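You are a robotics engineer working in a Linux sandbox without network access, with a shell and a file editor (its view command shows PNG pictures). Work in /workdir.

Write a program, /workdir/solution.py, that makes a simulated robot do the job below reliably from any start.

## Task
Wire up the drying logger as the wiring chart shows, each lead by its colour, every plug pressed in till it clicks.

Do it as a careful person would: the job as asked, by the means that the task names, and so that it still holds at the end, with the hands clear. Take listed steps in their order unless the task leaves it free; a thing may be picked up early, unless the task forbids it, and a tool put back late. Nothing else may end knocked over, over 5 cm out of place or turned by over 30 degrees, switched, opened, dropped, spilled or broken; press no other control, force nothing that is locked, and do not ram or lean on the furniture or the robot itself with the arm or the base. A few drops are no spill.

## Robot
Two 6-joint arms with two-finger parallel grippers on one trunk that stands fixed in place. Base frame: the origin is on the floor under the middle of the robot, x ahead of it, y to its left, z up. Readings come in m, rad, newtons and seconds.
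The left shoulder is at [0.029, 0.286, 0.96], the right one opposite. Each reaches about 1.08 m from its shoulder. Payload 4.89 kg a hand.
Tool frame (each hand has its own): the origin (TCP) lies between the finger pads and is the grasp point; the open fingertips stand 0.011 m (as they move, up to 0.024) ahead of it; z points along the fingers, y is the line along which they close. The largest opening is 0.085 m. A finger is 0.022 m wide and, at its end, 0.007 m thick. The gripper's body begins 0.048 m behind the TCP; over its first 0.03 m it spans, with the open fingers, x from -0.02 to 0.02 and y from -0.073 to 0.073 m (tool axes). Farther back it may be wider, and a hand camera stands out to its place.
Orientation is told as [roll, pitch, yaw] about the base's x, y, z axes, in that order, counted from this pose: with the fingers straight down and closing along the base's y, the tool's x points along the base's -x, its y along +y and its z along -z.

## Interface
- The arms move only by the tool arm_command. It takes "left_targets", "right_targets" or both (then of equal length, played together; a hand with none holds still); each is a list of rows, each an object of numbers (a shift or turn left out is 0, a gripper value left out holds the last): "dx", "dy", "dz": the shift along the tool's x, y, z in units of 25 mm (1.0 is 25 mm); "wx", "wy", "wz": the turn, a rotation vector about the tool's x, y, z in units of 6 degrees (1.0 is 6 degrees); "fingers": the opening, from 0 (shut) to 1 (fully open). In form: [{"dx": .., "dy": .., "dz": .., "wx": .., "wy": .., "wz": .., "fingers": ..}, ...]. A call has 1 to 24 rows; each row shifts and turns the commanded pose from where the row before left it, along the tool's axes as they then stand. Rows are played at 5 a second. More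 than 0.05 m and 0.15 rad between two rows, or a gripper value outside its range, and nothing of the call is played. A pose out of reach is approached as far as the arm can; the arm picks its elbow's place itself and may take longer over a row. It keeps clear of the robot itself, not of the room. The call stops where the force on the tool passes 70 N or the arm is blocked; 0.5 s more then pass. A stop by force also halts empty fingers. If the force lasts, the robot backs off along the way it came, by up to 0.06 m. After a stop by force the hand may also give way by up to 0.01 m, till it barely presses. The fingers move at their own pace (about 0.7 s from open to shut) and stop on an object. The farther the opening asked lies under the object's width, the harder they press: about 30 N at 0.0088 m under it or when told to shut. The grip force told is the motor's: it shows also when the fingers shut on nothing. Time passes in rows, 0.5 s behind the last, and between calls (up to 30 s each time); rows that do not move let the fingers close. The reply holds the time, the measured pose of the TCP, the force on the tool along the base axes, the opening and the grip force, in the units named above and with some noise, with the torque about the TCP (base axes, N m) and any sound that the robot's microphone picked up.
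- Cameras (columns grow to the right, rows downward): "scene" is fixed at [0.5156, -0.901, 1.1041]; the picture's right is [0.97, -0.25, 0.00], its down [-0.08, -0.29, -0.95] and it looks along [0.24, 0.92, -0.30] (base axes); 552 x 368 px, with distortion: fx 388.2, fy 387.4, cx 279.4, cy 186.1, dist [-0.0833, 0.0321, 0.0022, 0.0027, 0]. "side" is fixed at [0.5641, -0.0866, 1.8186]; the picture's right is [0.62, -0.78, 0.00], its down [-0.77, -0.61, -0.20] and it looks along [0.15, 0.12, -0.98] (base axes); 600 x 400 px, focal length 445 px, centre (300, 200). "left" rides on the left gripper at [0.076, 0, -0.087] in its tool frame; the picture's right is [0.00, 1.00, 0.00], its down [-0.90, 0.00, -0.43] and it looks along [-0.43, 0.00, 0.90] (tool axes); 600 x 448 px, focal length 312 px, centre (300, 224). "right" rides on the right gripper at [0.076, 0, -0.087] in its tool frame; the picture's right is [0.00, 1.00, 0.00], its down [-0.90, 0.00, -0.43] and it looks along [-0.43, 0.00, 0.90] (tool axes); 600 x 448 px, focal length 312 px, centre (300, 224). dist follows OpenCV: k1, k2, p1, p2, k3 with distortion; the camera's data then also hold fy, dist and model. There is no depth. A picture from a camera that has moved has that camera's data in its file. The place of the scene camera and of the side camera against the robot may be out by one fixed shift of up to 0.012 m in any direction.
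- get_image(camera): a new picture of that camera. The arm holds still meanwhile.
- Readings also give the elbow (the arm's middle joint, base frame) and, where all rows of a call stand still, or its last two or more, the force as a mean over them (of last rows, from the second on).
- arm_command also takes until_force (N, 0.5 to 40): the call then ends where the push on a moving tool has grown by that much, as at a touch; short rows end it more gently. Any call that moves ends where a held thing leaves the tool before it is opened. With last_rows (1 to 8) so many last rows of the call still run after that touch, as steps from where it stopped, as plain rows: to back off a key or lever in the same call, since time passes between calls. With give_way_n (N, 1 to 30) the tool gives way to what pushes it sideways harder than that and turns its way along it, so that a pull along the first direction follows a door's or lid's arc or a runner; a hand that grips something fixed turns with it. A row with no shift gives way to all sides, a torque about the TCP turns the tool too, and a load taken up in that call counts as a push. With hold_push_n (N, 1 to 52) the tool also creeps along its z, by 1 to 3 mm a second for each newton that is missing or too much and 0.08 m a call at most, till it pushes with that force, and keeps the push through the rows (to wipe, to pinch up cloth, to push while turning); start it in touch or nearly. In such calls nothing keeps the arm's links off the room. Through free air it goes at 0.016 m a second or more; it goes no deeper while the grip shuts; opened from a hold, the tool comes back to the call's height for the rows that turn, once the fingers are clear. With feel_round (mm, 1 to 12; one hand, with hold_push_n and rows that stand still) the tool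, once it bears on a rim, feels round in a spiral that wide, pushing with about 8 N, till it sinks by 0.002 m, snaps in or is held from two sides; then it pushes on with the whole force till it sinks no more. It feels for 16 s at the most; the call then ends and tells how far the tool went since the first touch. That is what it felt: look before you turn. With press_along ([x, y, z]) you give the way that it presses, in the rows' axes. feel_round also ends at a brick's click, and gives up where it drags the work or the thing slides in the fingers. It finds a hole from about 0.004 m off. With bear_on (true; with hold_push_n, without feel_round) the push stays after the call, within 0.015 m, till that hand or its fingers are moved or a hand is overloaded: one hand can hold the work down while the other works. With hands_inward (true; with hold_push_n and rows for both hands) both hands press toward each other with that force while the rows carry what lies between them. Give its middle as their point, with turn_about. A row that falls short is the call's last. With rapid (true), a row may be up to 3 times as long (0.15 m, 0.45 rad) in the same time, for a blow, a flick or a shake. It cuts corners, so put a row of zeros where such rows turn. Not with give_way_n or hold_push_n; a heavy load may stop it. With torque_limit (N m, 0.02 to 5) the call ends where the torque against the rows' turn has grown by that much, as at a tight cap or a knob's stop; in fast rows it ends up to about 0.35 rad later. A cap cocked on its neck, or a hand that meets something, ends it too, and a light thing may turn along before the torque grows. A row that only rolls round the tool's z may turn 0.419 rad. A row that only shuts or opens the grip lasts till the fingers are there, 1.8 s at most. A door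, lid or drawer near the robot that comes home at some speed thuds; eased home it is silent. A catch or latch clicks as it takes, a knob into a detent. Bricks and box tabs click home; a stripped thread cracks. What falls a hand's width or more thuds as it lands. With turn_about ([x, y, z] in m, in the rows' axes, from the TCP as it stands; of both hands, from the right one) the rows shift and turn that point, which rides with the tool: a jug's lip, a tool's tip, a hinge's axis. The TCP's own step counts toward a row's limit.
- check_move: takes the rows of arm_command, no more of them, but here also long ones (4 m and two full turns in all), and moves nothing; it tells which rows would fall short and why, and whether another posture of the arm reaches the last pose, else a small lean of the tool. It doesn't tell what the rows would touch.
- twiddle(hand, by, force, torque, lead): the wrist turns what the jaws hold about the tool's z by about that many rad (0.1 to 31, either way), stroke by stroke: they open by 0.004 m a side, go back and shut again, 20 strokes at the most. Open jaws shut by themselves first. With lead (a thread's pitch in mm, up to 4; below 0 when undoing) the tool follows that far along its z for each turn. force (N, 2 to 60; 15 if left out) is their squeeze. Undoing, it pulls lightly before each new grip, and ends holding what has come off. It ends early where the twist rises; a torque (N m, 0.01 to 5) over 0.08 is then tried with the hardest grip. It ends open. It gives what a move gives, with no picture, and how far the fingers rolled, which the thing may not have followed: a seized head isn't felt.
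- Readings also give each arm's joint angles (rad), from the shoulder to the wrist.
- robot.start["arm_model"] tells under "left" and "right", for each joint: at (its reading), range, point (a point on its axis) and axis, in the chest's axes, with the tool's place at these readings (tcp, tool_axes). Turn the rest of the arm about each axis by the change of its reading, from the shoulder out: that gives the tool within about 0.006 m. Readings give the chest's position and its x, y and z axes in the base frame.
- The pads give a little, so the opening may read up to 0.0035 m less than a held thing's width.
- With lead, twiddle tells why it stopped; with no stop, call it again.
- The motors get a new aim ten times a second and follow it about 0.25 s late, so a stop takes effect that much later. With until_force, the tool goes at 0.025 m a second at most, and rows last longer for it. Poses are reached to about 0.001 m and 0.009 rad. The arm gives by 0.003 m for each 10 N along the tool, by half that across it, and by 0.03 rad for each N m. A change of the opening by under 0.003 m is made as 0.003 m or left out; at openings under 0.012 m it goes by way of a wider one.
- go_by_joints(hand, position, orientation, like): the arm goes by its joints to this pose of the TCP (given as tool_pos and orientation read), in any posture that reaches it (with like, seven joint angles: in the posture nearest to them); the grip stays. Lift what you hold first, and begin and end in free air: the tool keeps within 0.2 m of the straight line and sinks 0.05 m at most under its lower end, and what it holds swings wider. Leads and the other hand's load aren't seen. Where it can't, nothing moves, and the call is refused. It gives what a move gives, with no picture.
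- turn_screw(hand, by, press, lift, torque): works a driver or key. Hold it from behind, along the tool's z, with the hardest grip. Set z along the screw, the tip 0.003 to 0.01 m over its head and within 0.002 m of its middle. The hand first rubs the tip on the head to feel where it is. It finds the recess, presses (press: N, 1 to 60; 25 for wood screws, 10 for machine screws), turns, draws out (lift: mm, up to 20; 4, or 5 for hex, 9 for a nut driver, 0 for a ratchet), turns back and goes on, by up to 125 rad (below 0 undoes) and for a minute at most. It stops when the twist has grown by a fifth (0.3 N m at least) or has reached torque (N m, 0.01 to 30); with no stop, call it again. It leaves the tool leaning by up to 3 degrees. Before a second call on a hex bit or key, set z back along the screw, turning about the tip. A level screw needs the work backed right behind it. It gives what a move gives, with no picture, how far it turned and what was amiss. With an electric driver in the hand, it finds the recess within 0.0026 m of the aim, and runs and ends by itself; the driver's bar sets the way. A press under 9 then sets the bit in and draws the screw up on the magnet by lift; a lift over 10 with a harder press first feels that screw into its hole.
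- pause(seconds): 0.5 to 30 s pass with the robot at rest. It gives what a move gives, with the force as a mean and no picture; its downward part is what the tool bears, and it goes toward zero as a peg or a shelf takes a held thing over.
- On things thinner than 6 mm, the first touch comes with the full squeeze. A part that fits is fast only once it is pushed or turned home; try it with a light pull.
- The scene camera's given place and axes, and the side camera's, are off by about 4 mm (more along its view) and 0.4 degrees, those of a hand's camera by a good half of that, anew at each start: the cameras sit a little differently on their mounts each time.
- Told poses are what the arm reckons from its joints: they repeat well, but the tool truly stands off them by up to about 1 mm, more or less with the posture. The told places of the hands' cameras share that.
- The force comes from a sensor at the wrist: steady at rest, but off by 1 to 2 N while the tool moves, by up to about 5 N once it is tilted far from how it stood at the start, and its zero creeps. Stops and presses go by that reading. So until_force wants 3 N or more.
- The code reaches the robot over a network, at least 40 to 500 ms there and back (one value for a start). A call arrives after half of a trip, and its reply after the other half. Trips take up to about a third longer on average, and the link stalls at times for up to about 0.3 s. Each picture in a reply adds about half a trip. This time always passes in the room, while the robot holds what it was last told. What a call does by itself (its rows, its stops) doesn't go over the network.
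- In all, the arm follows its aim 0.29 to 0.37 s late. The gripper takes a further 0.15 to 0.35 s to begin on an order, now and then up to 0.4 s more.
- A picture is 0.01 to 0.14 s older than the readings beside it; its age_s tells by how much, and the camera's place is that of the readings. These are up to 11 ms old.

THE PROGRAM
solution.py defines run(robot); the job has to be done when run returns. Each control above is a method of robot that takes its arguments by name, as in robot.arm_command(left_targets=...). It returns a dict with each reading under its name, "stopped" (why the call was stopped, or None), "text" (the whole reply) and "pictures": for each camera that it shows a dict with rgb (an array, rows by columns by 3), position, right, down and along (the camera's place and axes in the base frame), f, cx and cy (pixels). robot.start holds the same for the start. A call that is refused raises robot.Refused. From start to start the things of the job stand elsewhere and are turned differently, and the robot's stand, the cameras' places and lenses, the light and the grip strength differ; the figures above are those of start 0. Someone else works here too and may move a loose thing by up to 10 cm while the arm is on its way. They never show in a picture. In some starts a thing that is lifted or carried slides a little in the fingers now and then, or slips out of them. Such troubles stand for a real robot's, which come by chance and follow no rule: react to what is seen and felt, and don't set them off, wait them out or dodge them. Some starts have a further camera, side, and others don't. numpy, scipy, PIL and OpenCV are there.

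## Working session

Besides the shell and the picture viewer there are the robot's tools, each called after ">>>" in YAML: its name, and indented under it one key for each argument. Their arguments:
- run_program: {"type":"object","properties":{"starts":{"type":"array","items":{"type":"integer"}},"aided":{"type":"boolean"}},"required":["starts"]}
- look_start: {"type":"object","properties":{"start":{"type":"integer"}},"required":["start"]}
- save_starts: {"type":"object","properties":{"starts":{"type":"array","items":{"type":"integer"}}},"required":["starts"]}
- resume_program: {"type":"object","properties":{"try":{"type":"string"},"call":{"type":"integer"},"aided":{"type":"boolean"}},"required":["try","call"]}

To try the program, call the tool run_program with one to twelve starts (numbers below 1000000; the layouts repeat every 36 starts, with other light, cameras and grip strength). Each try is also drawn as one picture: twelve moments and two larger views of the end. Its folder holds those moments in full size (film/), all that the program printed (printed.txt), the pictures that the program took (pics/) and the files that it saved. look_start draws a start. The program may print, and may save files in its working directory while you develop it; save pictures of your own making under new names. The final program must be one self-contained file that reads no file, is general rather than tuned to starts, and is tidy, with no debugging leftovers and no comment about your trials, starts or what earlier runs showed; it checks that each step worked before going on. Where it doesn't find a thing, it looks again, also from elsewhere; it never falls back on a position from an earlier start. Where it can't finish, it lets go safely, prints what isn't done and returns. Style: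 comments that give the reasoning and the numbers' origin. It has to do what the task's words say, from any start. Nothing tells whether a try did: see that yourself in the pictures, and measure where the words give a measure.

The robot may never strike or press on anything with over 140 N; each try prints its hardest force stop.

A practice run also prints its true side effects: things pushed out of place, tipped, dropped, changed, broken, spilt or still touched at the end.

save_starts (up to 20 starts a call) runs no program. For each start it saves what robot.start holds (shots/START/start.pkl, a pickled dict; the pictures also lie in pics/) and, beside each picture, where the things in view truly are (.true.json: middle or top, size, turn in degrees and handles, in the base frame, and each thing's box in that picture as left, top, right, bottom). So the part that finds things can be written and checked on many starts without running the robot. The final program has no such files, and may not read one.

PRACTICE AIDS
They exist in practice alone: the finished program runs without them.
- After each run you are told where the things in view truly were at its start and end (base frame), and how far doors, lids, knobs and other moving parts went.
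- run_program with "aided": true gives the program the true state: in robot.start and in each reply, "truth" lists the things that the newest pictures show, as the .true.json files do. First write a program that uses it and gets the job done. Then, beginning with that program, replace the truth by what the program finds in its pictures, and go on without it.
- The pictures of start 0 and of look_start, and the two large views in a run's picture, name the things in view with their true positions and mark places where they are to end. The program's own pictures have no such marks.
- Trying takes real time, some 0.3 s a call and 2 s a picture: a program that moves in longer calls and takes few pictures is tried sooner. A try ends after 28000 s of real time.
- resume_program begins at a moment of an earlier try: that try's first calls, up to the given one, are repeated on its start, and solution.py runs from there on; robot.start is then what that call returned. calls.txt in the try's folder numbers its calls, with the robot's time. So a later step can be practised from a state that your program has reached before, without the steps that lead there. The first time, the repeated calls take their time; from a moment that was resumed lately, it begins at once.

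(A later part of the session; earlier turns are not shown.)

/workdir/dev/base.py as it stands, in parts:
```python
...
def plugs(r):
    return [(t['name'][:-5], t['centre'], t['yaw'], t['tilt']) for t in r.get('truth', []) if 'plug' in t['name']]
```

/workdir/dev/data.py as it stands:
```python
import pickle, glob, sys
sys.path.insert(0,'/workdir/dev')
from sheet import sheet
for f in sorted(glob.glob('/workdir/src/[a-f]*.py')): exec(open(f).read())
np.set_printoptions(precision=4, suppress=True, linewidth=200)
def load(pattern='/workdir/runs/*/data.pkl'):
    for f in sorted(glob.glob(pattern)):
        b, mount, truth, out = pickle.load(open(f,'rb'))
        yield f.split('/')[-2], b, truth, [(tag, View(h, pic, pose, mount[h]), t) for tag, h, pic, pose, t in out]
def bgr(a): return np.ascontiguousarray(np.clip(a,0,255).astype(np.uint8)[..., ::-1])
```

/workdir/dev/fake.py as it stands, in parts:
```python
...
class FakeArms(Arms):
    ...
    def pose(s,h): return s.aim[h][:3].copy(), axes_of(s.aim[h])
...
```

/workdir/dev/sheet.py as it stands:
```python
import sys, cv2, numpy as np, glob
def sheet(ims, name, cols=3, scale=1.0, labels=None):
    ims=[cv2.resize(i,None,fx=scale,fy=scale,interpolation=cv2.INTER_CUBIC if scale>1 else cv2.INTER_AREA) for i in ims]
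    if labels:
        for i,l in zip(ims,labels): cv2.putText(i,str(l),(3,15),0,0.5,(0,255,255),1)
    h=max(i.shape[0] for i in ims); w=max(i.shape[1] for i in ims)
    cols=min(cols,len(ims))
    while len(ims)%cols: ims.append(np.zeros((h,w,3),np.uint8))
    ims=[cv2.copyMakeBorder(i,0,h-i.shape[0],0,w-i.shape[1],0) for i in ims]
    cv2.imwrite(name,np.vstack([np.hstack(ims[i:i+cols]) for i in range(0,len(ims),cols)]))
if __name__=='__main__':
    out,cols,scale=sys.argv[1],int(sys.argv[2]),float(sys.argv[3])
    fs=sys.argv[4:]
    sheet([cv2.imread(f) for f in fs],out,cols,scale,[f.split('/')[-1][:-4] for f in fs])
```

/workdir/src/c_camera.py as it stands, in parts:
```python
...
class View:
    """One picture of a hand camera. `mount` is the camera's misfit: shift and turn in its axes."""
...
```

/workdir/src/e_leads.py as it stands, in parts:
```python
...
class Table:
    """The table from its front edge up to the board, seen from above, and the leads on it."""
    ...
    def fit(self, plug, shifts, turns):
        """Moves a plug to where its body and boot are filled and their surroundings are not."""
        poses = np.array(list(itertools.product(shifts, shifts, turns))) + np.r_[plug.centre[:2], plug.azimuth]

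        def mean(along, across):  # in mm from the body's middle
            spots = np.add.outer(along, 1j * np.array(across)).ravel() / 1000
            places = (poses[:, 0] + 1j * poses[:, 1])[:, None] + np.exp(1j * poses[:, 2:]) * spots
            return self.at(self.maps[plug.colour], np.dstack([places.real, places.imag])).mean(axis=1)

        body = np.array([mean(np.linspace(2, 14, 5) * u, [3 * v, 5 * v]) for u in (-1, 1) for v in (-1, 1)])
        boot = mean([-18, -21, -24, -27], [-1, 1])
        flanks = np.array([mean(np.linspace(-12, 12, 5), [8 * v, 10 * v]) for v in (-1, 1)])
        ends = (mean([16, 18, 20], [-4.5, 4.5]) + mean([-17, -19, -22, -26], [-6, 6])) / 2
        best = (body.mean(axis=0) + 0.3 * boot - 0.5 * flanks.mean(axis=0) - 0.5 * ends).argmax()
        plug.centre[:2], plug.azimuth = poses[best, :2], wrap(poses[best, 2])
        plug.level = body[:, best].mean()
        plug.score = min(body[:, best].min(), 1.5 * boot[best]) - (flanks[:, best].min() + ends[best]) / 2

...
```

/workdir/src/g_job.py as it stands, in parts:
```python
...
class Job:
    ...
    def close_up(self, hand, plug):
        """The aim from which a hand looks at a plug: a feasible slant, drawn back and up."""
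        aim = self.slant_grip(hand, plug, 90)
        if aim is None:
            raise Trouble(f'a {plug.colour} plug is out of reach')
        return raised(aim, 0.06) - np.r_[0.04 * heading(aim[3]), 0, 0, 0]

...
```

>>> run_program:
  starts: [55]
  aided: true

```text
start 55: the program ran to its end; ended at 291 s after 130 calls; force stops 0; side effects: none; picture: runs/011_start55/film.png
truly, at the start (base frame, m): green lead middle [0.697, 0.145, 0.744]; green plug middle [0.813, 0.162, 0.746], turned -94.0 degrees; green plug middle [0.809, 0.107, 0.747], turned -94.0 degrees; blue lead middle [0.629, 0.345, 0.742]; blue plug middle [0.747, 0.339, 0.746], turned -107.0 degrees; blue plug middle [0.73, 0.286, 0.746], turned -107.0 degrees; white lead middle [0.711, 0.098, 0.743]; white plug middle [0.821, 0.051, 0.746], turned -127.0 degrees; white plug middle [0.783, 0.008, 0.746], turned -124.0 degrees; yellow lead middle [0.683, -0.267, 0.744]; yellow plug middle [0.796, -0.304, 0.746], turned -120.0 degrees; yellow plug middle [0.767, -0.35, 0.746], turned -121.0 degrees; red lead middle [0.646, -0.158, 0.743]; red plug middle [0.735, -0.079, 0.746], turned -61.0 degrees; red plug middle [0.759, -0.13, 0.746], turned -61.0 degrees
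truly, at the end (base frame, m): green lead middle [0.697, 0.145, 0.744]; green plug middle [0.813, 0.162, 0.746], turned -94.0 degrees; green plug middle [0.809, 0.107, 0.747], turned -94.0 degrees; blue lead middle [0.629, 0.345, 0.742]; blue plug middle [0.747, 0.339, 0.746], turned -107.0 degrees; blue plug middle [0.73, 0.286, 0.746], turned -107.0 degrees; white lead middle [0.711, 0.098, 0.743]; white plug middle [0.821, 0.051, 0.746], turned -127.0 degrees; white plug middle [0.783, 0.008, 0.746], turned -124.0 degrees; yellow lead middle [0.683, -0.267, 0.744]; yellow plug middle [0.796, -0.304, 0.746], turned -120.0 degrees; yellow plug middle [0.767, -0.35, 0.746], turned -121.0 degrees; red lead middle [0.646, -0.158, 0.743]; red plug middle [0.735, -0.079, 0.746], turned -61.0 degrees; red plug middle [0.759, -0.13, 0.746], turned -61.0 degrees
wired [] {'blue': 5, 'green': 7, 'white': 0, 'red': 0, 'yellow': 2}
```

```bash
cd /workdir && cut -c1-330 runs/011_start55/log.txt | head -24
```

```text
board [ 0.8852  0.0192  0.7388 -0.0006] {'left': array([-0.0013, -0.0004, -0.0023,  0.0056,  0.0015, -0.0009]), 'right': array([-0.001 , -0.0012, -0.0035, -0.0036,  0.0027, -0.0034])}
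--- step at call 16, clock 17.1
plans {'blue': ([b(0.7452,0.3397)@-16, b(0.7297,0.2857)@-18], np.float64(0.5), ('right', None)), 'green': ([g(0.8097,0.1052)@-4, g(0.8132,0.1612)@-4], np.float64(0.5), ('right', None)), 'white': ([w(0.7842,0.0057)@-34, w(0.8227,0.0482)@-38], 0.0, None), 'red': ([r(0.7352,-0.0788)@30, r(0.7587,-0.1303)@28], 0.0, None), 'yellow': 
TROUBLE green a green plug is not where it was
--- step at call 24, clock 36.5
plans {'blue': ([b(0.7452,0.3397)@-16, b(0.7287,0.2862)@-18], np.float64(0.5), ('right', None)), 'green': ([g(0.8092,0.1057)@-4, g(0.8127,0.1617)@-4], np.float64(0.5), ('right', None)), 'white': ([w(0.7837,0.0062)@-34, w(0.8227,0.0487)@-38], 0.0, None), 'red': ([r(0.7582,-0.1303)@30, r(0.7352,-0.0788)@30], 0.0, None), 'yellow': 
TROUBLE green a green plug is not where it was
--- step at call 32, clock 55.2
plans {'blue': ([b(0.7457,0.3397)@-16, b(0.7297,0.2857)@-18], np.float64(0.5), ('right', None)), 'green': ([g(0.8097,0.1052)@-4, g(0.8132,0.1612)@-4], np.float64(0.5), ('right', None)), 'white': ([w(0.7842,0.0057)@-34, w(0.8232,0.0482)@-38], 0.0, None), 'red': ([r(0.7352,-0.0788)@30, r(0.7582,-0.1303)@30], 0.0, None), 'yellow': 
TROUBLE blue a blue plug is not where it was
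--- step at call 40, clock 74.1
plans {'blue': ([b(0.7457,0.3397)@-16, b(0.7297,0.2862)@-18], np.float64(0.5), ('right', None)), 'green': ([g(0.8097,0.1052)@-4, g(0.8137,0.1612)@-4], np.float64(0.5), ('right', None)), 'white': ([w(0.7847,0.0057)@-34, w(0.8232,0.0487)@-36], 0.0, None), 'red': ([r(0.7352,-0.0788)@30, r(0.7582,-0.1303)@30], 0.0, None), 'yellow': 
TROUBLE green a green plug is not where it was
--- step at call 48, clock 93.2
plans {'blue': ([b(0.7457,0.3392)@-16, b(0.7292,0.2857)@-18], np.float64(0.5), ('right', None)), 'green': ([g(0.8097,0.1052)@-4, g(0.8132,0.1612)@-4], np.float64(0.5), ('right', None)), 'white': ([w(0.7842,0.0057)@-34, w(0.8232,0.0482)@-36], 0.0, None), 'red': ([r(0.7582,-0.1303)@28, r(0.7352,-0.0788)@30], 0.0, None), 'yellow': 
TROUBLE blue a blue plug is not where it was
--- step at call 56, clock 112.2
plans {'blue': ([b(0.7457,0.3397)@-16, b(0.7297,0.2857)@-18], np.float64(0.5), ('right', None)), 'green': ([g(0.8097,0.1052)@-6, g(0.8112,0.1612)@-4], np.float64(0.5), ('right', None)), 'white': ([w(0.7847,0.0057)@-34, w(0.8237,0.0482)@-36], 0.0, None), 'red': ([r(0.7582,-0.1303)@30, r(0.7352,-0.0788)@30], 0.0, None), 'yellow': 
TROUBLE green a green plug is not where it was
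--- step at call 64, clock 131.6
plans {'blue': ([b(0.7457,0.3397)@-16, b(0.7292,0.2862)@-18], np.float64(0.5), ('right', None)), 'green': ([g(0.8097,0.1052)@-4, g(0.8137,0.1612)@-4], np.float64(0.5), ('right', None)), 'white': ([w(0.7842,0.0057)@-36, w(0.8232,0.0482)@-36], 0.0, None), 'red': ([r(0.7582,-0.1308)@28, r(0.7357,-0.0788)@30], 0.0, None), 'yellow': 
TROUBLE blue a blue plug is not where it was
--- step at call 72, clock 150.8
plans {'blue': ([b(0.7457,0.3397)@-16, b(0.7292,0.2862)@-18], np.float64(0.5), ('right', None)), 'green': ([g(0.8092,0.1057)@-4, g(0.8132,0.1612)@-4], np.float64(0.5), ('right', None)), 'white': ([w(0.7837,0.0062)@-34, w(0.8232,0.0487)@-36], 0.0, None), 'red': ([r(0.7352,-0.0788)@30, r(0.7587,-0.1303)@28], 0.0, None), 'yellow': 
```

```bash
cd /workdir && cat >> dev/data.py <<'E'
class B: pass
def records(run):
    b, mount, recs = pickle.load(open(f'/workdir/runs/{run}/records.pkl','rb'))
    board=B(); board.pose=b
    return board, [(n, View(h, pic, pose, mount[h]), t, held) for n,h,pic,pose,t,held in recs]
E
cat > dev/v5.py <<'E'
from data import *
board,recs=records(sys.argv[1]); ims=[]
for n,v,t,held in recs:
    if str(n) in sys.argv[3:]:
        T=Table([v],board,[sys.argv[2]]); print(n,[(p.centre,p.score,p.level) for p in T.plugs[sys.argv[2]]])
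        ims+=[bgr(v.rgb), bgr(np.dstack([T.maps[sys.argv[2]][::-1,::-1][:,max(0,int((T.corner[1]+1.2-v.pose[0][1])*1000)-300):][:,:600]*300]*3))]
sheet(ims,'v/a.png',2,0.9)
E
python dev/v5.py 011_start55 green 24
```

```text
Traceback (most recent call last):
  File "/workdir/dev/v5.py", line 7, in <module>
    sheet(ims,'v/a.png',2,0.9)
    ~~~~~^^^^^^^^^^^^^^^^^^^^^
  File "/workdir/dev/sheet.py", line 6, in sheet
    h=max(i.shape[0] for i in ims); w=max(i.shape[1] for i in ims)
ValueError: max() iterable argument is empty
```

View /workdir/v/a.png

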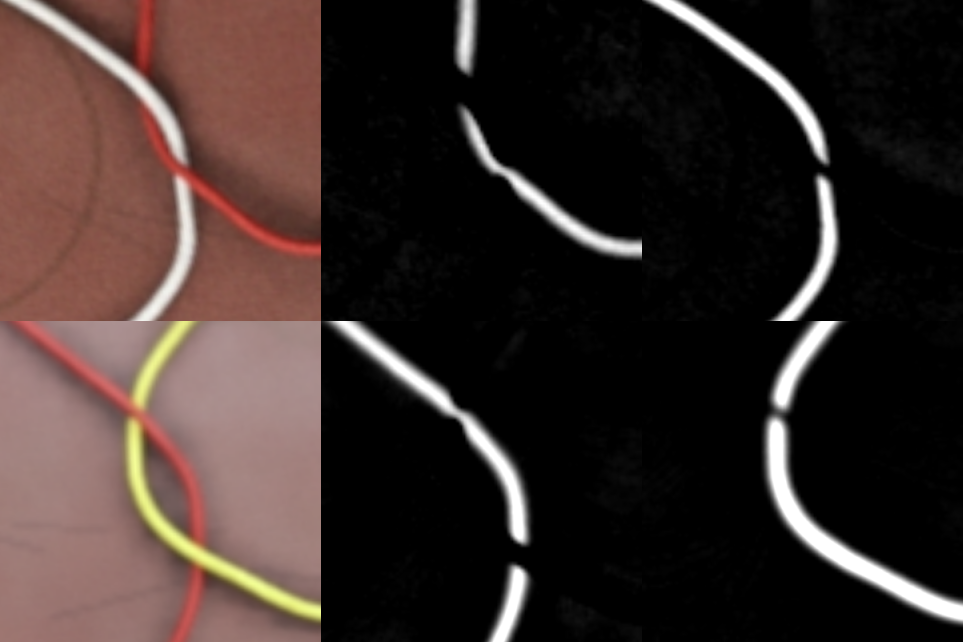

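```bash
cd /workdir && python dev/v5.py 011_start55 green 23 22
```

```text
23 [(array([0.8132, 0.1612, 0.7444]), np.float32(0.5045643), np.float32(0.51657546))]
```

View /workdir/v/a.png

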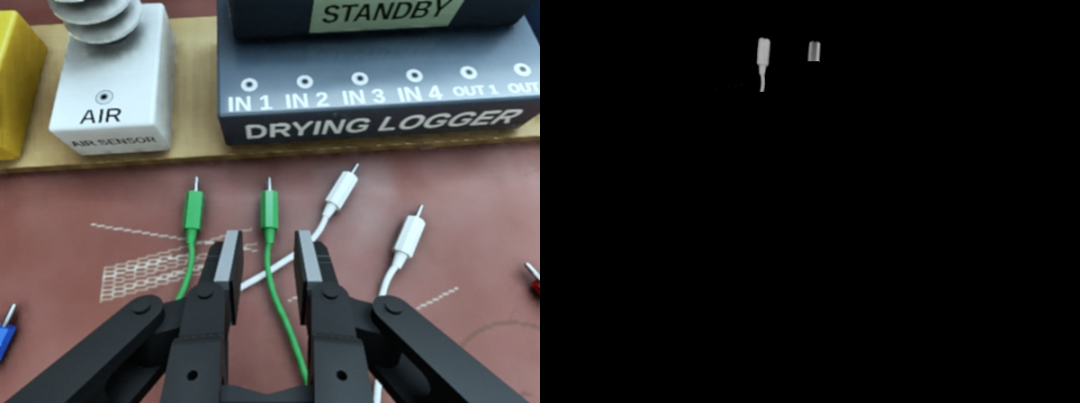

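```bash
cd /workdir && sed -i 's/return raised(aim, 0.06) - np.r_\[0.04 \* heading/return raised(aim, 0.06) - np.r_[0.07 * heading/' src/g_job.py && sed -i 's/\[3 \* v, 5 \* v\]/[3.5 * v, 5 * v]/' src/e_leads.py && python dev/fake.py 0 2>&1 | uniq -c | tail; cat src/*.py dev/aided.py > solution.py
```

```text
      1 TROUBLE blue a blue plug lies badly
      1 5 wired 5 shifts 1 lay 1 gap (np.float64(0.021), 'carry<wire<step')
      1 TROUBLE white a white plug lies badly
      1 17 wired 5 shifts 1 lay 1 gap (np.float64(0.028), 'pick<take_both<wire')
      1 TROUBLE green a green plug lies badly
      1 22 wired 5 shifts 2 lay 1 gap (np.float64(0.03), 'pick<take_both<wire<step')
      1 TROUBLE yellow a yellow plug lies badly
      1 31 wired 5 shifts 1 lay 1 gap (np.float64(0.022), 'pick<take_both<wire')
      1 [   1.111 1490.5  ]
      1 ('travel<make_way<take_both', 'left', 'reach') 2
```

>>> run_program:
  starts: [55]
  aided: true

```text
start 55: the program ran to its end; ended at 1421 s after 672 calls; force stops 1, the hardest at 70 N; side effects: none; picture: runs/012_start55/film.png
truly, at the start (base frame, m): green lead middle [0.697, 0.145, 0.744]; green plug middle [0.813, 0.162, 0.746], turned -94.0 degrees; green plug middle [0.809, 0.107, 0.747], turned -94.0 degrees; blue lead middle [0.629, 0.345, 0.742]; blue plug middle [0.747, 0.339, 0.746], turned -107.0 degrees; blue plug middle [0.73, 0.286, 0.746], turned -107.0 degrees; white lead middle [0.711, 0.098, 0.743]; white plug middle [0.821, 0.051, 0.746], turned -127.0 degrees; white plug middle [0.783, 0.008, 0.746], turned -124.0 degrees; yellow lead middle [0.683, -0.267, 0.744]; yellow plug middle [0.796, -0.304, 0.746], turned -120.0 degrees; yellow plug middle [0.767, -0.35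, 0.746], turned -121.0 degrees; red lead middle [0.646, -0.158, 0.743]; red plug middle [0.735, -0.079, 0.746], turned -61.0 degrees; red plug middle [0.759, -0.13, 0.746], turned -61.0 degrees
truly, at the end (base frame, m): green lead middle [0.86, 0.221, 0.797]; green plug middle [0.885, 0.33, 0.797], turned 82.0 degrees; green plug middle [0.885, 0.115, 0.801], turned 104.0 degrees; blue lead middle [0.856, 0.107, 0.8]; blue plug middle [0.885, 0.215, 0.797], turned 82.0 degrees; blue plug middle [0.885, 0.001, 0.801], turned 104.0 degrees; white lead middle [0.859, -0.056, 0.794]; white plug middle [0.885, 0.039, 0.801], turned 83.0 degrees; white plug middle [0.885, -0.16, 0.797], turned 106.0 degrees; yellow lead middle [0.65, -0.033, 0.743]; yellow plug middle [0.749, 0.059, 0.748], turned -51.0 degrees; yellow plug middle [0.762, -0.105, 0.747], turned -121.0 degrees; red lead middle [0.887, -0.214, 0.823]; red plug middle [0.885, -0.35, 0.797], turned -89.0 degrees; red plug middle [0.885, -0.075, 0.801], turned -59.0 degrees
wired ['green', 'white', 'blue', 'red'] {'blue': 1, 'green': 1, 'white': 2, 'red': 4, 'yellow': 6}
```

```bash
cd /workdir && ls runs/012_start55/*.png | xargs -n1 basename | tr '\n' ' '; grep -v -E "^plans|width|ring " runs/012_start55/log.txt | cut -c1-150 | sed 's/np.float64//g' | head -130
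```

```text
film.png s142_trouble.png s248_hang.png s265_hang.png s289_trouble.png s294_hang.png s387_trouble.png s447_hang.png s465_hang.png s482_hang.png s568_trouble.png s663_trouble.png s672_end.png board [ 0.8851  0.0192  0.7388 -0.001 ] {'left': array([-0.0011, -0.0004, -0.0025,  0.0057,  0.0009, -0.0008]), 'right': array([-0.0006, -0.0008, -0.0
--- step at call 16, clock 17.2
   [23] sight right g(0.8106,0.1052)@-4 crowd 0 score 0.88/0.43 err (array([ 3.7, -1.6]), 0, (0.747))
pick right g(0.8106,0.1052)@-4 floor 0.000739497696601088 [ 1.2 -1.4  0.3]
make room right [ 0.0003 -0.0629  0.005   0.3316  0.      0.    ]
   [32] sight left g(0.8141,0.1607)@6 crowd 0 score 0.87/0.47 err (array([ 2. , -1.3]), 0, (0.747))
pick left g(0.8141,0.1607)@6 floor 0.0016127821171911805 [ 3.2 -1.7  2.9]
   [41] inhand left along -2.6 across 0.8 side 0.4 tilt 2 82.0
   [42] inhand right along -3.2 across 1.2 side 1.5 tilt 1 103.0
   [45] inhand left along -2.1 across 0.2 side 0.6 tilt 2 82.0
  at [-0.023  -0.663   6.0548] [ 2.2 -1.8  2.5]
  push 9 [  1.0345  -0.2188 -10.5888] [ 1.6 -1.9  2.1] None
   [47] 81.6 stopped stopped in row 12 (left hand): the force on the tool changed by as much as was asked; the commanded pose now lies on the row's li
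  push 22 [  0.631   -0.2195 -16.3136] [ 3.3 -2.4  6. ] snap
   [49] inhand right along -3.8 across 0.5 side 1.5 tilt 1 104.0
  at [-0.007  -0.1742  5.3418] [ 1.6 -0.8 -0.4]
  push 9 [  1.2649   0.3227 -11.0202] [ 2.4 -1.5 -3.9] None
  push 22 [  1.4812   0.4283 -13.4107] [ 1.2 -1.5 -1.1] None
   [52] 93.8 stopped stopped in row 19 (right hand): the force on the tool changed by as much as was asked; the commanded pose now lies on the row's l
  push 40 [  3.6866   0.7562 -18.9701] [-0.1 -0.9  2. ] snap
--- step at call 55, clock 99.0
   [61] sight right w(0.7931,0.0002)@-40 crowd 0 score 0.91/0.64 err (array([ 3.2, -1.3]), -1, (0.747))
pick right w(0.7931,0.0002)@-40 floor 0.0007594874573252364 [ 0.3 -1.6  0.7]
make room right [-0.0021 -0.0857  0.005   0.6981  0.      0.    ]
   [70] sight left w(0.8251,0.0472)@6 crowd 0 score 0.73/0.94 err (array([ 3. , -0.9]), 1, (0.747))
make room right [ 0.   -0.06  0.    0.    0.    0.  ]
   [73] sight left w(0.8246,0.0452)@22 crowd 0 score 0.75/0.97 err (array([ 3.2, -1.3]), 0, (0.747))
make room right [ 0.0008 -0.026  -0.0005  0.2618  0.      0.3491]
   [76] sight left w(0.8271,0.0462)@28 crowd 0 score 0.87/0.96 err (array([ 6.2, -0.8]), 1, (0.747))
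pick left w(0.8271,0.0462)@28 floor 0.001512575154498097 [ 2.9 -0.9  3.3]
   [85] inhand left along -6.0 across 0.3 side 0.0 tilt 1 80.0
   [86] inhand right along -2.5 across 0.4 side 0.9 tilt 1 101.0
   [89] inhand left along -6.9 across -0.1 side 0.4 tilt 1 80.0
  at [-0.2334 -0.092   4.2925] [ 2.  -1.6  2. ]
  push 9 [  0.155   -0.3438 -14.7385] [ 1.6 -1.9 10.3] None
  push 22 [  0.5535  -0.3982 -18.3046] [ 2.6 -2.   5.3] None
  push 40 [  1.077   -0.2431 -17.9294] [ 0.2 -1.2  6. ] None
   [95] inhand left along -6.3 across 0.3 side 0.4 tilt 1 80.0
  at [ 1.23   -0.2676  4.8672] [ 1.9 -1.4  1.6]
  push 9 [ 1.2834 -0.6315 -7.4195] [ 1.5 -1.3  1.4] None
  push 22 [  1.0668  -0.2222 -18.4046] [ 3.2 -2.3  2.8] None
  push 40 [  1.2025  -0.1582 -18.2679] [ 1.4 -1.3  5.1] None
   [101] inhand left along -5.9 across 0.1 side 0.1 tilt 1 81.0
  at [-1.8079  0.102   5.3237] [ 1.6 -1.5  1.8]
  push 9 [-1.5234  0.2348 -6.4046] [ 2.8 -2.   3.5] None
  push 22 [-1.4675  0.2721 -6.5458] [ 2.7 -1.7  5.1] None
  push 40 [  0.5285  -0.1094 -17.9618] [ 0.8 -1.8  5.6] None
   [107] inhand left along -18.3 across -0.1 side 0.3 tilt 6 81.0
  at [0.8388 1.8822 5.8671] [ 1.7 -1.8  2.3]
  push 9 [  0.0541   1.569  -18.2328] [ 2.  -0.9  2.7] None
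  push 22 [  0.483    1.4592 -18.3076] [ 2.8 -1.9  5. ] None
  push 40 [  1.3635   1.1554 -18.0888] [ 0.8 -2.4  6.8] None
   [113] inhand left along -18.1 across -0.5 side 0.2 tilt 7 81.0
  at [ 0.4752 -1.063   5.0861] [ 1.3 -2.1  1.5]
  push 9 [ -0.1391  -1.1778 -18.4763] [ 2.2 -2.   2.9] None
  push 22 [  0.0893  -1.1743 -18.4466] [ 3.7 -1.7  5.1] None
  push 40 [  1.2099  -1.5283 -18.27  ] [ 1.1 -1.7  5.7] None
   [119] inhand left along -17.7 across -1.2 side -0.1 tilt 7 80.0
  at [ 4.0146 -0.6666  4.4617] [ 1.8 -1.8  2.3]
  push 9 [  4.5216  -0.9293 -18.4383] [ 2.2 -1.4  3.2] None
  push 22 [  4.7433  -0.8957 -18.2686] [ 3.3 -1.8  5. ] None
  push 40 [  5.6606  -1.357  -18.0862] [ 1.8 -1.6  5.8] None
   [125] inhand left along -18.4 across -1.2 side 0.2 tilt 7 80.0
  at [-4.2702  1.0674  5.8298] [ 2.4 -2.6  1.1]
  push 9 [ -4.2702   1.1674 -17.8702] [ 2.9 -1.6  2.2] None
  push 22 [ -3.527    0.8015 -18.3076] [ 3.2 -1.3  5. ] None
  push 40 [ -2.4038   0.2939 -18.0683] [ 2.3 -2.1  4.4] None
   [131] inhand left along -18.6 across -0.3 side -0.0 tilt 7 81.0
  at [ 6.5903 -0.6869  5.5298] [ 1.8 -1.4  1.8]
  push 9 [  6.5184  -0.6811 -18.4516] [-0.2 -1.9  4. ] None
  push 22 [  6.7673  -0.7471 -18.466 ] [ 2.5 -2.4  5.6] None
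  push 40 [  7.6836  -1.026  -18.1862] [-0.1 -1.4  6.5] None
   [137] inhand left along -18.0 across -0.6 side -0.3 tilt 7 81.0
  at [-5.3688  0.4206  6.1619] [ 3.2 -1.7  1.9]
  push 9 [ -5.4757   0.3833 -18.3381] [ 1.9 -1.3  2.8] None
  push 22 [ -5.2203   0.44   -18.3076] [ 1.6 -1.5  5.9] None
  push 40 [ -3.9118   0.0072 -17.9826] [ 1.1 -1.6  5.4] None
TROUBLE white a plug did not go in
--- step at call 149, clock 291.2
   [156] sight right w(0.7631,-0.0258)@-28 crowd 0 score 0.93/0.65 err (array([ 3.8, -1.1]), -2, (0.746))
pick right w(0.7631,-0.0258)@-28 floor 0.0008948037840784684 [ 0.5 -1.4  0.4]
make room right [ 0.0053 -0.0567  0.0032  1.2741  0.      0.6981]
   [165] sight left w(0.7491,0.1382)@62 crowd 0 score 0.84/1.02 err (array([ 2.7, -0.9]), 0, (0.747))
make room right [ 0.   -0.04  0.    0.    0.    0.  ]
   [168] sight left w(0.7466,0.1337)@72 crowd 0 score 0.83/1.08 err (array([ 2.9, -0.3]), 2, (0.747))
make room right [-0.04 -0.02  0.    0.    0.    0.  ]
   [171] sight left w(0.7421,0.1247)@74 crowd 0 score 0.79/1.09 err (array([ 4. , -0.6]), 1, (0.747))
pick left w(0.7421,0.1247)@74 floor 0.0013948452599592542 [ 3.8 -0.4  1.6]
   [180] inhand left along -3.8 across -0.1 side 0.7 tilt 1 84.0
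   [181] inhand right along -3.4 across 0.3 side 0.8 tilt 1 105.0
   [184] inhand left along -4.4 across 0.6 side 0.2 tilt 1 84.0
  at [0.0186 0.0423 4.7274] [ 1.7 -2.4  2.6]
  push 9 [ -0.0696  -0.2407 -12.8543] [ 3.5 -2.   3.1] None
   [186] 364.4 stopped stopped in row 12 (left hand): the force on the tool changed by as much as was asked; the commanded pose now lies on the row's 
  push 22 [  0.4955   0.0479 -18.4651] [ 3.6 -2.6  4.6] snap
   [188] inhand right along -3.8 across 0.5 side 0.8 tilt 1 105.0
  at [0.3357 0.5548 5.4053] [ 1.1 -2.4 -0.2]
  push 9 [  0.5948   0.4278 -12.6833] [ 1.3 -1.7 -0.3] None
   [190] 372.3 stopped stopped in row 12 (right hand): the force on the tool changed by as much as was asked; the commanded pose now lies on the row's
  push 22 [  1.1859   0.3643 -17.6638] [ 3.6 -1.2  0.3] snap
--- step at call 193, clock 377.5
   [199] sight right b(0.7316,0.2842)@-16 crowd 0 score 0.86/0.67 err (array([ 4.1, -1.2]), 1, (0.746))
pick right b(0.7316,0.2842)@-16 floor 0.0007770968233820064 [ 0.8 -1.9  0.7]
make room right [ 0.04   -0.0847  0.005   0.5411  0.      0.    ]
   [208] sight left b(0.7506,0.3367)@24 crowd 0 score 0.86/0.63 err (array([ 2.5, -0.5]), 0, (0.747))
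make room right [ 0.04 -0.04  0.    0.    0.    0.  ]
   [211] sight left b(0.7521,0.3352)@44 crowd 0 score 0.84/0.68 err (array([ 2.3, -1.3]), 1, (0.747))
make room right [ 0.0046 -0.007  -0.0005  0.5236  0.      0.3491]
   [214] sight left b(0.7516,0.3352)@50 crowd 0 score 0.89/0.72 err (array([ 2.6, -0.3]), 0, (0.747))
pick left b(0.7516,0.3352)@50 floor 0.0015771383823978136 [ 3.5 -0.4  2. ]
   [223] inhand left along -1.9 across -0.3 side 0.4 tilt 0 82.0
   [224] inhand right along -3.5 across -0.2 side 1.2 tilt 0 104.0
   [227] inhand left along -2.5 across 0.2 side 0.1 tilt 0 82.0
  at [0.0942 0.1628 4.6885] [ 0.8 -1.6  2.7]
  push 9 [  0.1409   0.0871 -11.3054] [ 2.2 -2.3  3.1] None
   [229] 443.3 stopped stopped in row 11 (left hand): the force on the tool changed by as much as was asked; the commanded pose now lies on the row's 
  push 22 [  0.4638  -0.0118 -16.4394] [ 1.6 -2.7  5.9] snap
   [231] inhand right along -3.2 across 0.5 side 0.5 tilt 0 104.0
  at [-0.0565  0.463   4.9676] [ 0.7 -1.8  0. ]
  push 9 [  0.2154   0.766  -10.6945] [ 2.6 -1.1  0.7] None
   [233] 450.5 stopped stopped in row 10 (right hand): the force on the tool changed by as much as was asked; the commanded pose now lies on the row's
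  push 22 [  0.7313   0.8958 -16.3235] [ 2.1 -0.9 -4.3] snap
--- step at call 236, clock 456.1
untangle right y(0.7661,-0.3513)@-32 right
   [241] sight right y(0.7656,-0.3498)@-32 crowd 0 score 0.90/0.79 err (array([ 0.7, -0.5]), -1, (0.746))
--- step at call 253, clock 503.1
   [254] 508.8 stopped None heard thud 0.0237 0.0244
untangle right r(0.7696,-0.1473)@80 right
   [258] sight right r(0.7686,-0.1473)@82 crowd 0 score 0.94/0.71 err (array([-0.3,  0.1]), -1, (0.747))
--- step at call 270, clock 551.7
```

```bash
cd /workdir && sed -n '/step at call 236/,$p' runs/012_start55/log.txt | grep -v -E "width|ring |  at \[" | sed -E "s/np.float64//g; s/array//g; s/stopped stopped in row [0-9]+ \(([a-z]+) hand\): the force on the tool changed.*heard/\1 heard/" | cut -c1-210 | awk '!/push/ || ++n<14' | head -120; cd runs/012_start55; python ../../dev/sheet.py ../../v/a.png 3 0.9 s248_hang.png s265_hang.png s289_trouble.png s294_hang.png s387_trouble.png s447_hang.png s568_trouble.png s663_trouble.png s672_end.png
```

```text
--- step at call 236, clock 456.1
plans {'red': ([r(0.7576,-0.1308)@30, r(0.7351,-0.0793)@30], 0.0, None), 'yellow': ([y(0.7661,-0.3513)@-32, y(0.7951,-0.3043)@-30], (0.30000000000000004), None)}
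untangle right y(0.7661,-0.3513)@-32 right
   [241] sight right y(0.7656,-0.3498)@-32 crowd 0 score 0.90/0.79 err (([ 0.7, -0.5]), -1, (0.746))
--- step at call 253, clock 503.1
   [254] 508.8 stopped None heard thud 0.0237 0.0244
plans {'red': ([r(0.7421,-0.0933)@74, r(0.7696,-0.1473)@80], 0.0, None), 'yellow': ([y(0.6921,-0.1333)@158, y(0.7611,-0.0833)@98], 0.0, None)}
untangle right r(0.7696,-0.1473)@80 right
   [258] sight right r(0.7686,-0.1473)@82 crowd 0 score 0.94/0.71 err (([-0.3,  0.1]), -1, (0.747))
--- step at call 270, clock 551.7
plans {'red': ([r(0.7666,-0.0268)@14, r(0.7366,-0.1453)@-54], (0.5), ('left', None)), 'yellow': ([y(0.6886,-0.1353)@122, y(0.7596,-0.0823)@84], (0.5), None)}
   [276] sight left r(0.7676,-0.0268)@18 crowd 0 score 0.93/0.62 err (([ 3.6, -0.3]), -1, (0.748))
pick left r(0.7676,-0.0268)@18 floor 0.0012949033261344667 [ 3.2 -2.   2.2]
make room left [ 0.0459  0.0953  0.0032 -1.0996  0.     -0.6981]
   [285] sight right r(0.7381,-0.1268)@-70 crowd 26 score 0.86/0.61 err (([ 3.6, -0.6]), -5, (0.748))
make room left [0.   0.08 0.   0.   0.   0.  ]
   [288] sight right r(0.7466,-0.1198)@-94 crowd 47 score 0.91/0.59 err (([ 0.2, -0.1]), -168, (0.748))
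TROUBLE red a red plug lies badly
--- step at call 299, clock 620.2
plans {'red': ([r(0.7616,0.1477)@-8, r(0.7141,0.0477)@-20], (0.5), ('right', None)), 'yellow': ([y(0.6881,-0.1348)@122, y(0.7591,-0.0823)@84], (0.5), None)}
   [306] sight right r(0.7141,0.0482)@-20 crowd 0 score 0.83/0.60 err (([3.6, 1.3]), 178, (0.747))
pick right r(0.7141,0.0482)@-20 floor 0.0007859048948176683 [-0.2 -2.2  0.8]
make room right [-0.0005 -0.043   0.005   0.3491  0.      0.    ]
   [315] sight left r(0.7626,0.1537)@12 crowd 0 score 0.70/0.57 err (([0.6, 1.5]), -178, (0.75))
make room right [ 0.0003 -0.0223  0.      0.2618  0.      0.    ]
   [318] sight left r(0.7611,0.1567)@26 crowd 0 score 0.63/0.51 err (([0.6, 2. ]), -178, (0.75))
make room right [ 0.0024 -0.0056 -0.0005  0.2618  0.      0.3491]
   [321] sight left r(0.7611,0.1577)@28 crowd 0 score 0.68/0.53 err (([0.2, 1.1]), -176, (0.75))
pick left r(0.7611,0.1577)@28 floor 0.0014774708532773184 [ 3.7 -1.1  2.3]
   [330] inhand left along -4.1 across 3.8 side 0.2 tilt 13 -81.0
   [331] inhand right along -0.5 across -0.1 side 0.4 tilt 0 -81.0
   [334] inhand left along -4.1 across 3.8 side -0.0 tilt 13 -81.0
  push 9 [-0.094  0.41  -4.74 ] [ 2.8 -1.9  3.1] None
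  push 22 [ 0.3533  0.1923 -5.2828] [ 2.3 -1.9  2. ] None
  push 40 [  5.4383  -0.5676 -18.3707] [ 2.8 -2.   3.5] None
   [340] inhand left along -13.4 across -1.7 side 0.4 tilt 40 -84.0
  push 9 [  2.3408   0.0551 -18.8775] [ 3.  -2.2  2.8] None
  push 22 [  2.4332  -0.0713 -18.7503] [ 2.  -1.8  5.5] None
  push 40 [  3.3873  -0.426  -18.5557] [ 2.  -1.7  4.6] None
   [346] inhand left along -13.0 across -1.2 side 0.1 tilt 40 -84.0
  push 9 [ -1.3656   1.3836 -18.8397] [ 2.2 -2.3  2.9] None
  push 22 [ -1.4667   0.8529 -18.7457] [ 3.5 -2.2  4.1] None
  push 40 [ -0.4942   0.1084 -18.3963] [ 1.3 -1.5  4.9] None
   [352] inhand left along -14.3 across -2.2 side 0.1 tilt 40 -85.0
  push 9 [  0.9568   1.7808 -18.6587] [ 2.8 -1.2  3.1] None
  push 22 [  1.1392   1.6728 -18.4924] [ 2.1 -1.   4.6] None
  push 40 [  2.163    1.2338 -18.3557] [ 2.6 -1.4  4.1] None
   [358] inhand left along -13.3 across -1.7 side -0.2 tilt 40 -84.0
  push 9 [  0.3453  -1.6669 -18.703 ] [ 2.7 -1.9  2.3] None
   [364] inhand left along -13.1 across -2.0 side 0.4 tilt 40 -84.0
   [370] inhand left along -13.5 across -2.0 side -0.4 tilt 40 -85.0
   [376] inhand left along -13.7 across -1.5 side -0.1 tilt 40 -84.0
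   [382] inhand left along -13.4 across -1.7 side 0.3 tilt 40 -84.0
TROUBLE red a plug did not go in
--- step at call 394, clock 817.2
plans {'red': ([r(0.7536,0.1507)@40, r(0.7661,-0.0253)@-34], (0.5), ('right', None)), 'yellow': ([y(0.6886,-0.1353)@122, y(0.7596,-0.0818)@84], (0.5), None)}
   [401] sight right r(0.7661,-0.0278)@-36 crowd 0 score 0.84/0.62 err (([3.1, 1.7]), 179, (0.746))
pick right r(0.7661,-0.0278)@-36 floor 0.00116827993661206 [-0.2 -1.9  0.2]
make room right [ 0.001  -0.0531  0.0045  1.1519  0.      0.3491]
   [410] sight left r(0.7481,0.1552)@70 crowd 0 score 0.75/0.56 err (([1. , 1.9]), -178, (0.749))
make room right [ 0.0036 -0.0446 -0.0014  0.2618  0.      0.3491]
   [413] sight left r(0.7401,0.1507)@86 crowd 0 score 0.96/0.69 err (([1.2, 1.1]), -180, (0.747))
pick left r(0.7401,0.1507)@86 floor 0.0013507193943136375 [3.6 0.4 0.4]
   [422] inhand left along -2.7 across 0.6 side 0.6 tilt 1 -59.0
   [423] inhand right along -1.6 across -0.6 side 0.8 tilt 1 -89.0
   [426] inhand left along -2.6 across 1.0 side 0.3 tilt 1 -59.0
   [428] 886.9 left heard snap 0.0127 0.0127
   [430] inhand right along -1.0 across -0.7 side 0.7 tilt 0 -89.0
   [432] 894.4 right heard snap 0.0127 0.0127
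--- step at call 435, clock 899.4
plans {'yellow': ([y(0.6881,-0.1348)@122, y(0.7596,-0.0823)@82], (0.5), None)}
untangle right y(0.6881,-0.1348)@122 left
   [440] sight right y(0.6876,-0.1353)@122 crowd 0 score 0.93/0.79 err (([0.6, 0.2]), -1, (0.747))
--- step at call 452, clock 942.0
plans {'yellow': ([y(0.7121,-0.0963)@-88, y(0.7661,0.1022)@2], (0.5), None)}
untangle right y(0.7121,-0.0963)@-88 right
   [458] sight right y(0.7126,-0.0983)@-88 crowd 0 score 0.76/0.67 err (([2.3, 0.6]), 0, (0.747))
--- step at call 470, clock 989.7
plans {'yellow': ([y(0.6976,-0.0348)@66, y(0.7641,-0.0658)@22], (0.5), None)}
untangle right y(0.6976,-0.0348)@66 left
   [475] sight right y(0.6976,-0.0368)@64 crowd 0 score 0.85/0.78 err (([ 0.6, -1.3]), -2, (0.747))
--- step at call 487, clock 1034.8
plans {'yellow': ([y(0.6661,-0.0598)@-42, y(0.7611,0.0592)@10], (0.5), ('left', None))}
   [493] sight left y(0.7636,0.0632)@16 crowd 0 score 0.92/0.71 err (([0.4, 0.2]), -180, (0.75))
pick left y(0.7636,0.0632)@16 floor 0.0015307745834216568 [ 3.7 -1.2  2.4]
make room left [ 0.006   0.015   0.0032 -1.0647  0.     -0.6981]
   [502] sight right y(0.6701,-0.0658)@-48 crowd 0 score 0.88/0.66 err (([-0.1,  0.3]), -179, (0.747))
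pick right y(0.6701,-0.0658)@-48 floor 0.00089477060334886 [-0.5 -1.8 -0.1]
   [511] inhand left along -3.6 across 2.9 side 0.1 tilt 13 -97.0
   [512] inhand right along -3.2 across 0.1 side 0.7 tilt 0 -38.0
   [515] inhand left along -4.4 across 3.1 side 0.4 tilt 12 -97.0
   [521] inhand left along -13.4 across -2.6 side -0.6 tilt 42 -96.0
   [527] inhand left along -13.4 across -3.2 side 0.2 tilt 42 -96.0
   [533] inhand left along -13.4 across -2.8 side 0.4 tilt 42 -96.0
   [539] inhand left along -14.1 across -3.2 side -0.2 tilt 42 -97.0
   [545] inhand left along -13.9 across -2.4 side -0.1 tilt 42 -96.0
   [551] inhand left along -13.2 across -3.1 side 0.2 tilt 42 -97.0
   [557] inhand left along -13.7 across -2.3 side 0.5 tilt 41 -96.0
   [563] inhand left along -14.3 across -3.0 side -0.2 tilt 42 -96.0
TROUBLE yellow a plug did not go in
--- step at call 575, clock 1220.3
plans {'yellow': ([y(0.7501,0.1217)@28, y(0.7586,-0.0328)@-52], (0.5), ('right', None))}
   [582] sight right y(0.7596,-0.0378)@-52 crowd 0 score 0.92/0.69 err (([ 3.8, -0.5]), 2, (0.747))
pick right y(0.7596,-0.0378)@-52 floor 0.0007770635761443767 [-1.1 -0.6  0.6]
make room right [-0.0007 -0.0149  0.0045  1.4312  0.      0.3491]
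   [591] sight left y(0.7526,0.1197)@44 crowd 0 score 0.86/0.75 err (([ 3.1, -1.2]), 4, (0.748))
make room right [ 0.0036 -0.0446 -0.0014  0.2618  0.      0.3491]
   [594] sight left y(0.7521,0.1182)@52 crowd 0 score 0.90/0.81 err (([ 2.9, -0.7]), 4, (0.748))
make room right [ 0.   -0.02  0.    0.    0.    0.  ]
   [597] sight left y(0.7516,0.1167)@56 crowd 0 score 0.92/0.83 err (([ 3., -0.]), 3, (0.748))
pick left y(0.7516,0.1167)@56 floor 0.0013772713710155093 [5.1 0.4 2. ]
   [606] inhand left along -3.5 across 2.1 side 0.0 tilt 9 61.0
   [607] inhand right along -3.5 across 0.6 side 0.6 tilt 3 57.0
   [610] inhand left along -2.6 across 1.4 side 0.2 tilt 9 62.0
   [616] inhand left along -13.2 across 1.1 side -0.7 tilt 4 67.0
   [622] inhand left along -17.8 across 1.6 side 0.4 tilt 4 66.0
   [628] inhand left along -18.1 across 2.0 side 0.3 tilt 4 66.0
   [634] inhand left along -18.0 across 1.5 side 0.2 tilt 4 66.0
   [640] inhand left along -18.4 across 1.9 side 0.4 tilt 4 66.0
   [646] inhand left along -18.0 across 2.1 side -0.0 tilt 4 66.0
```

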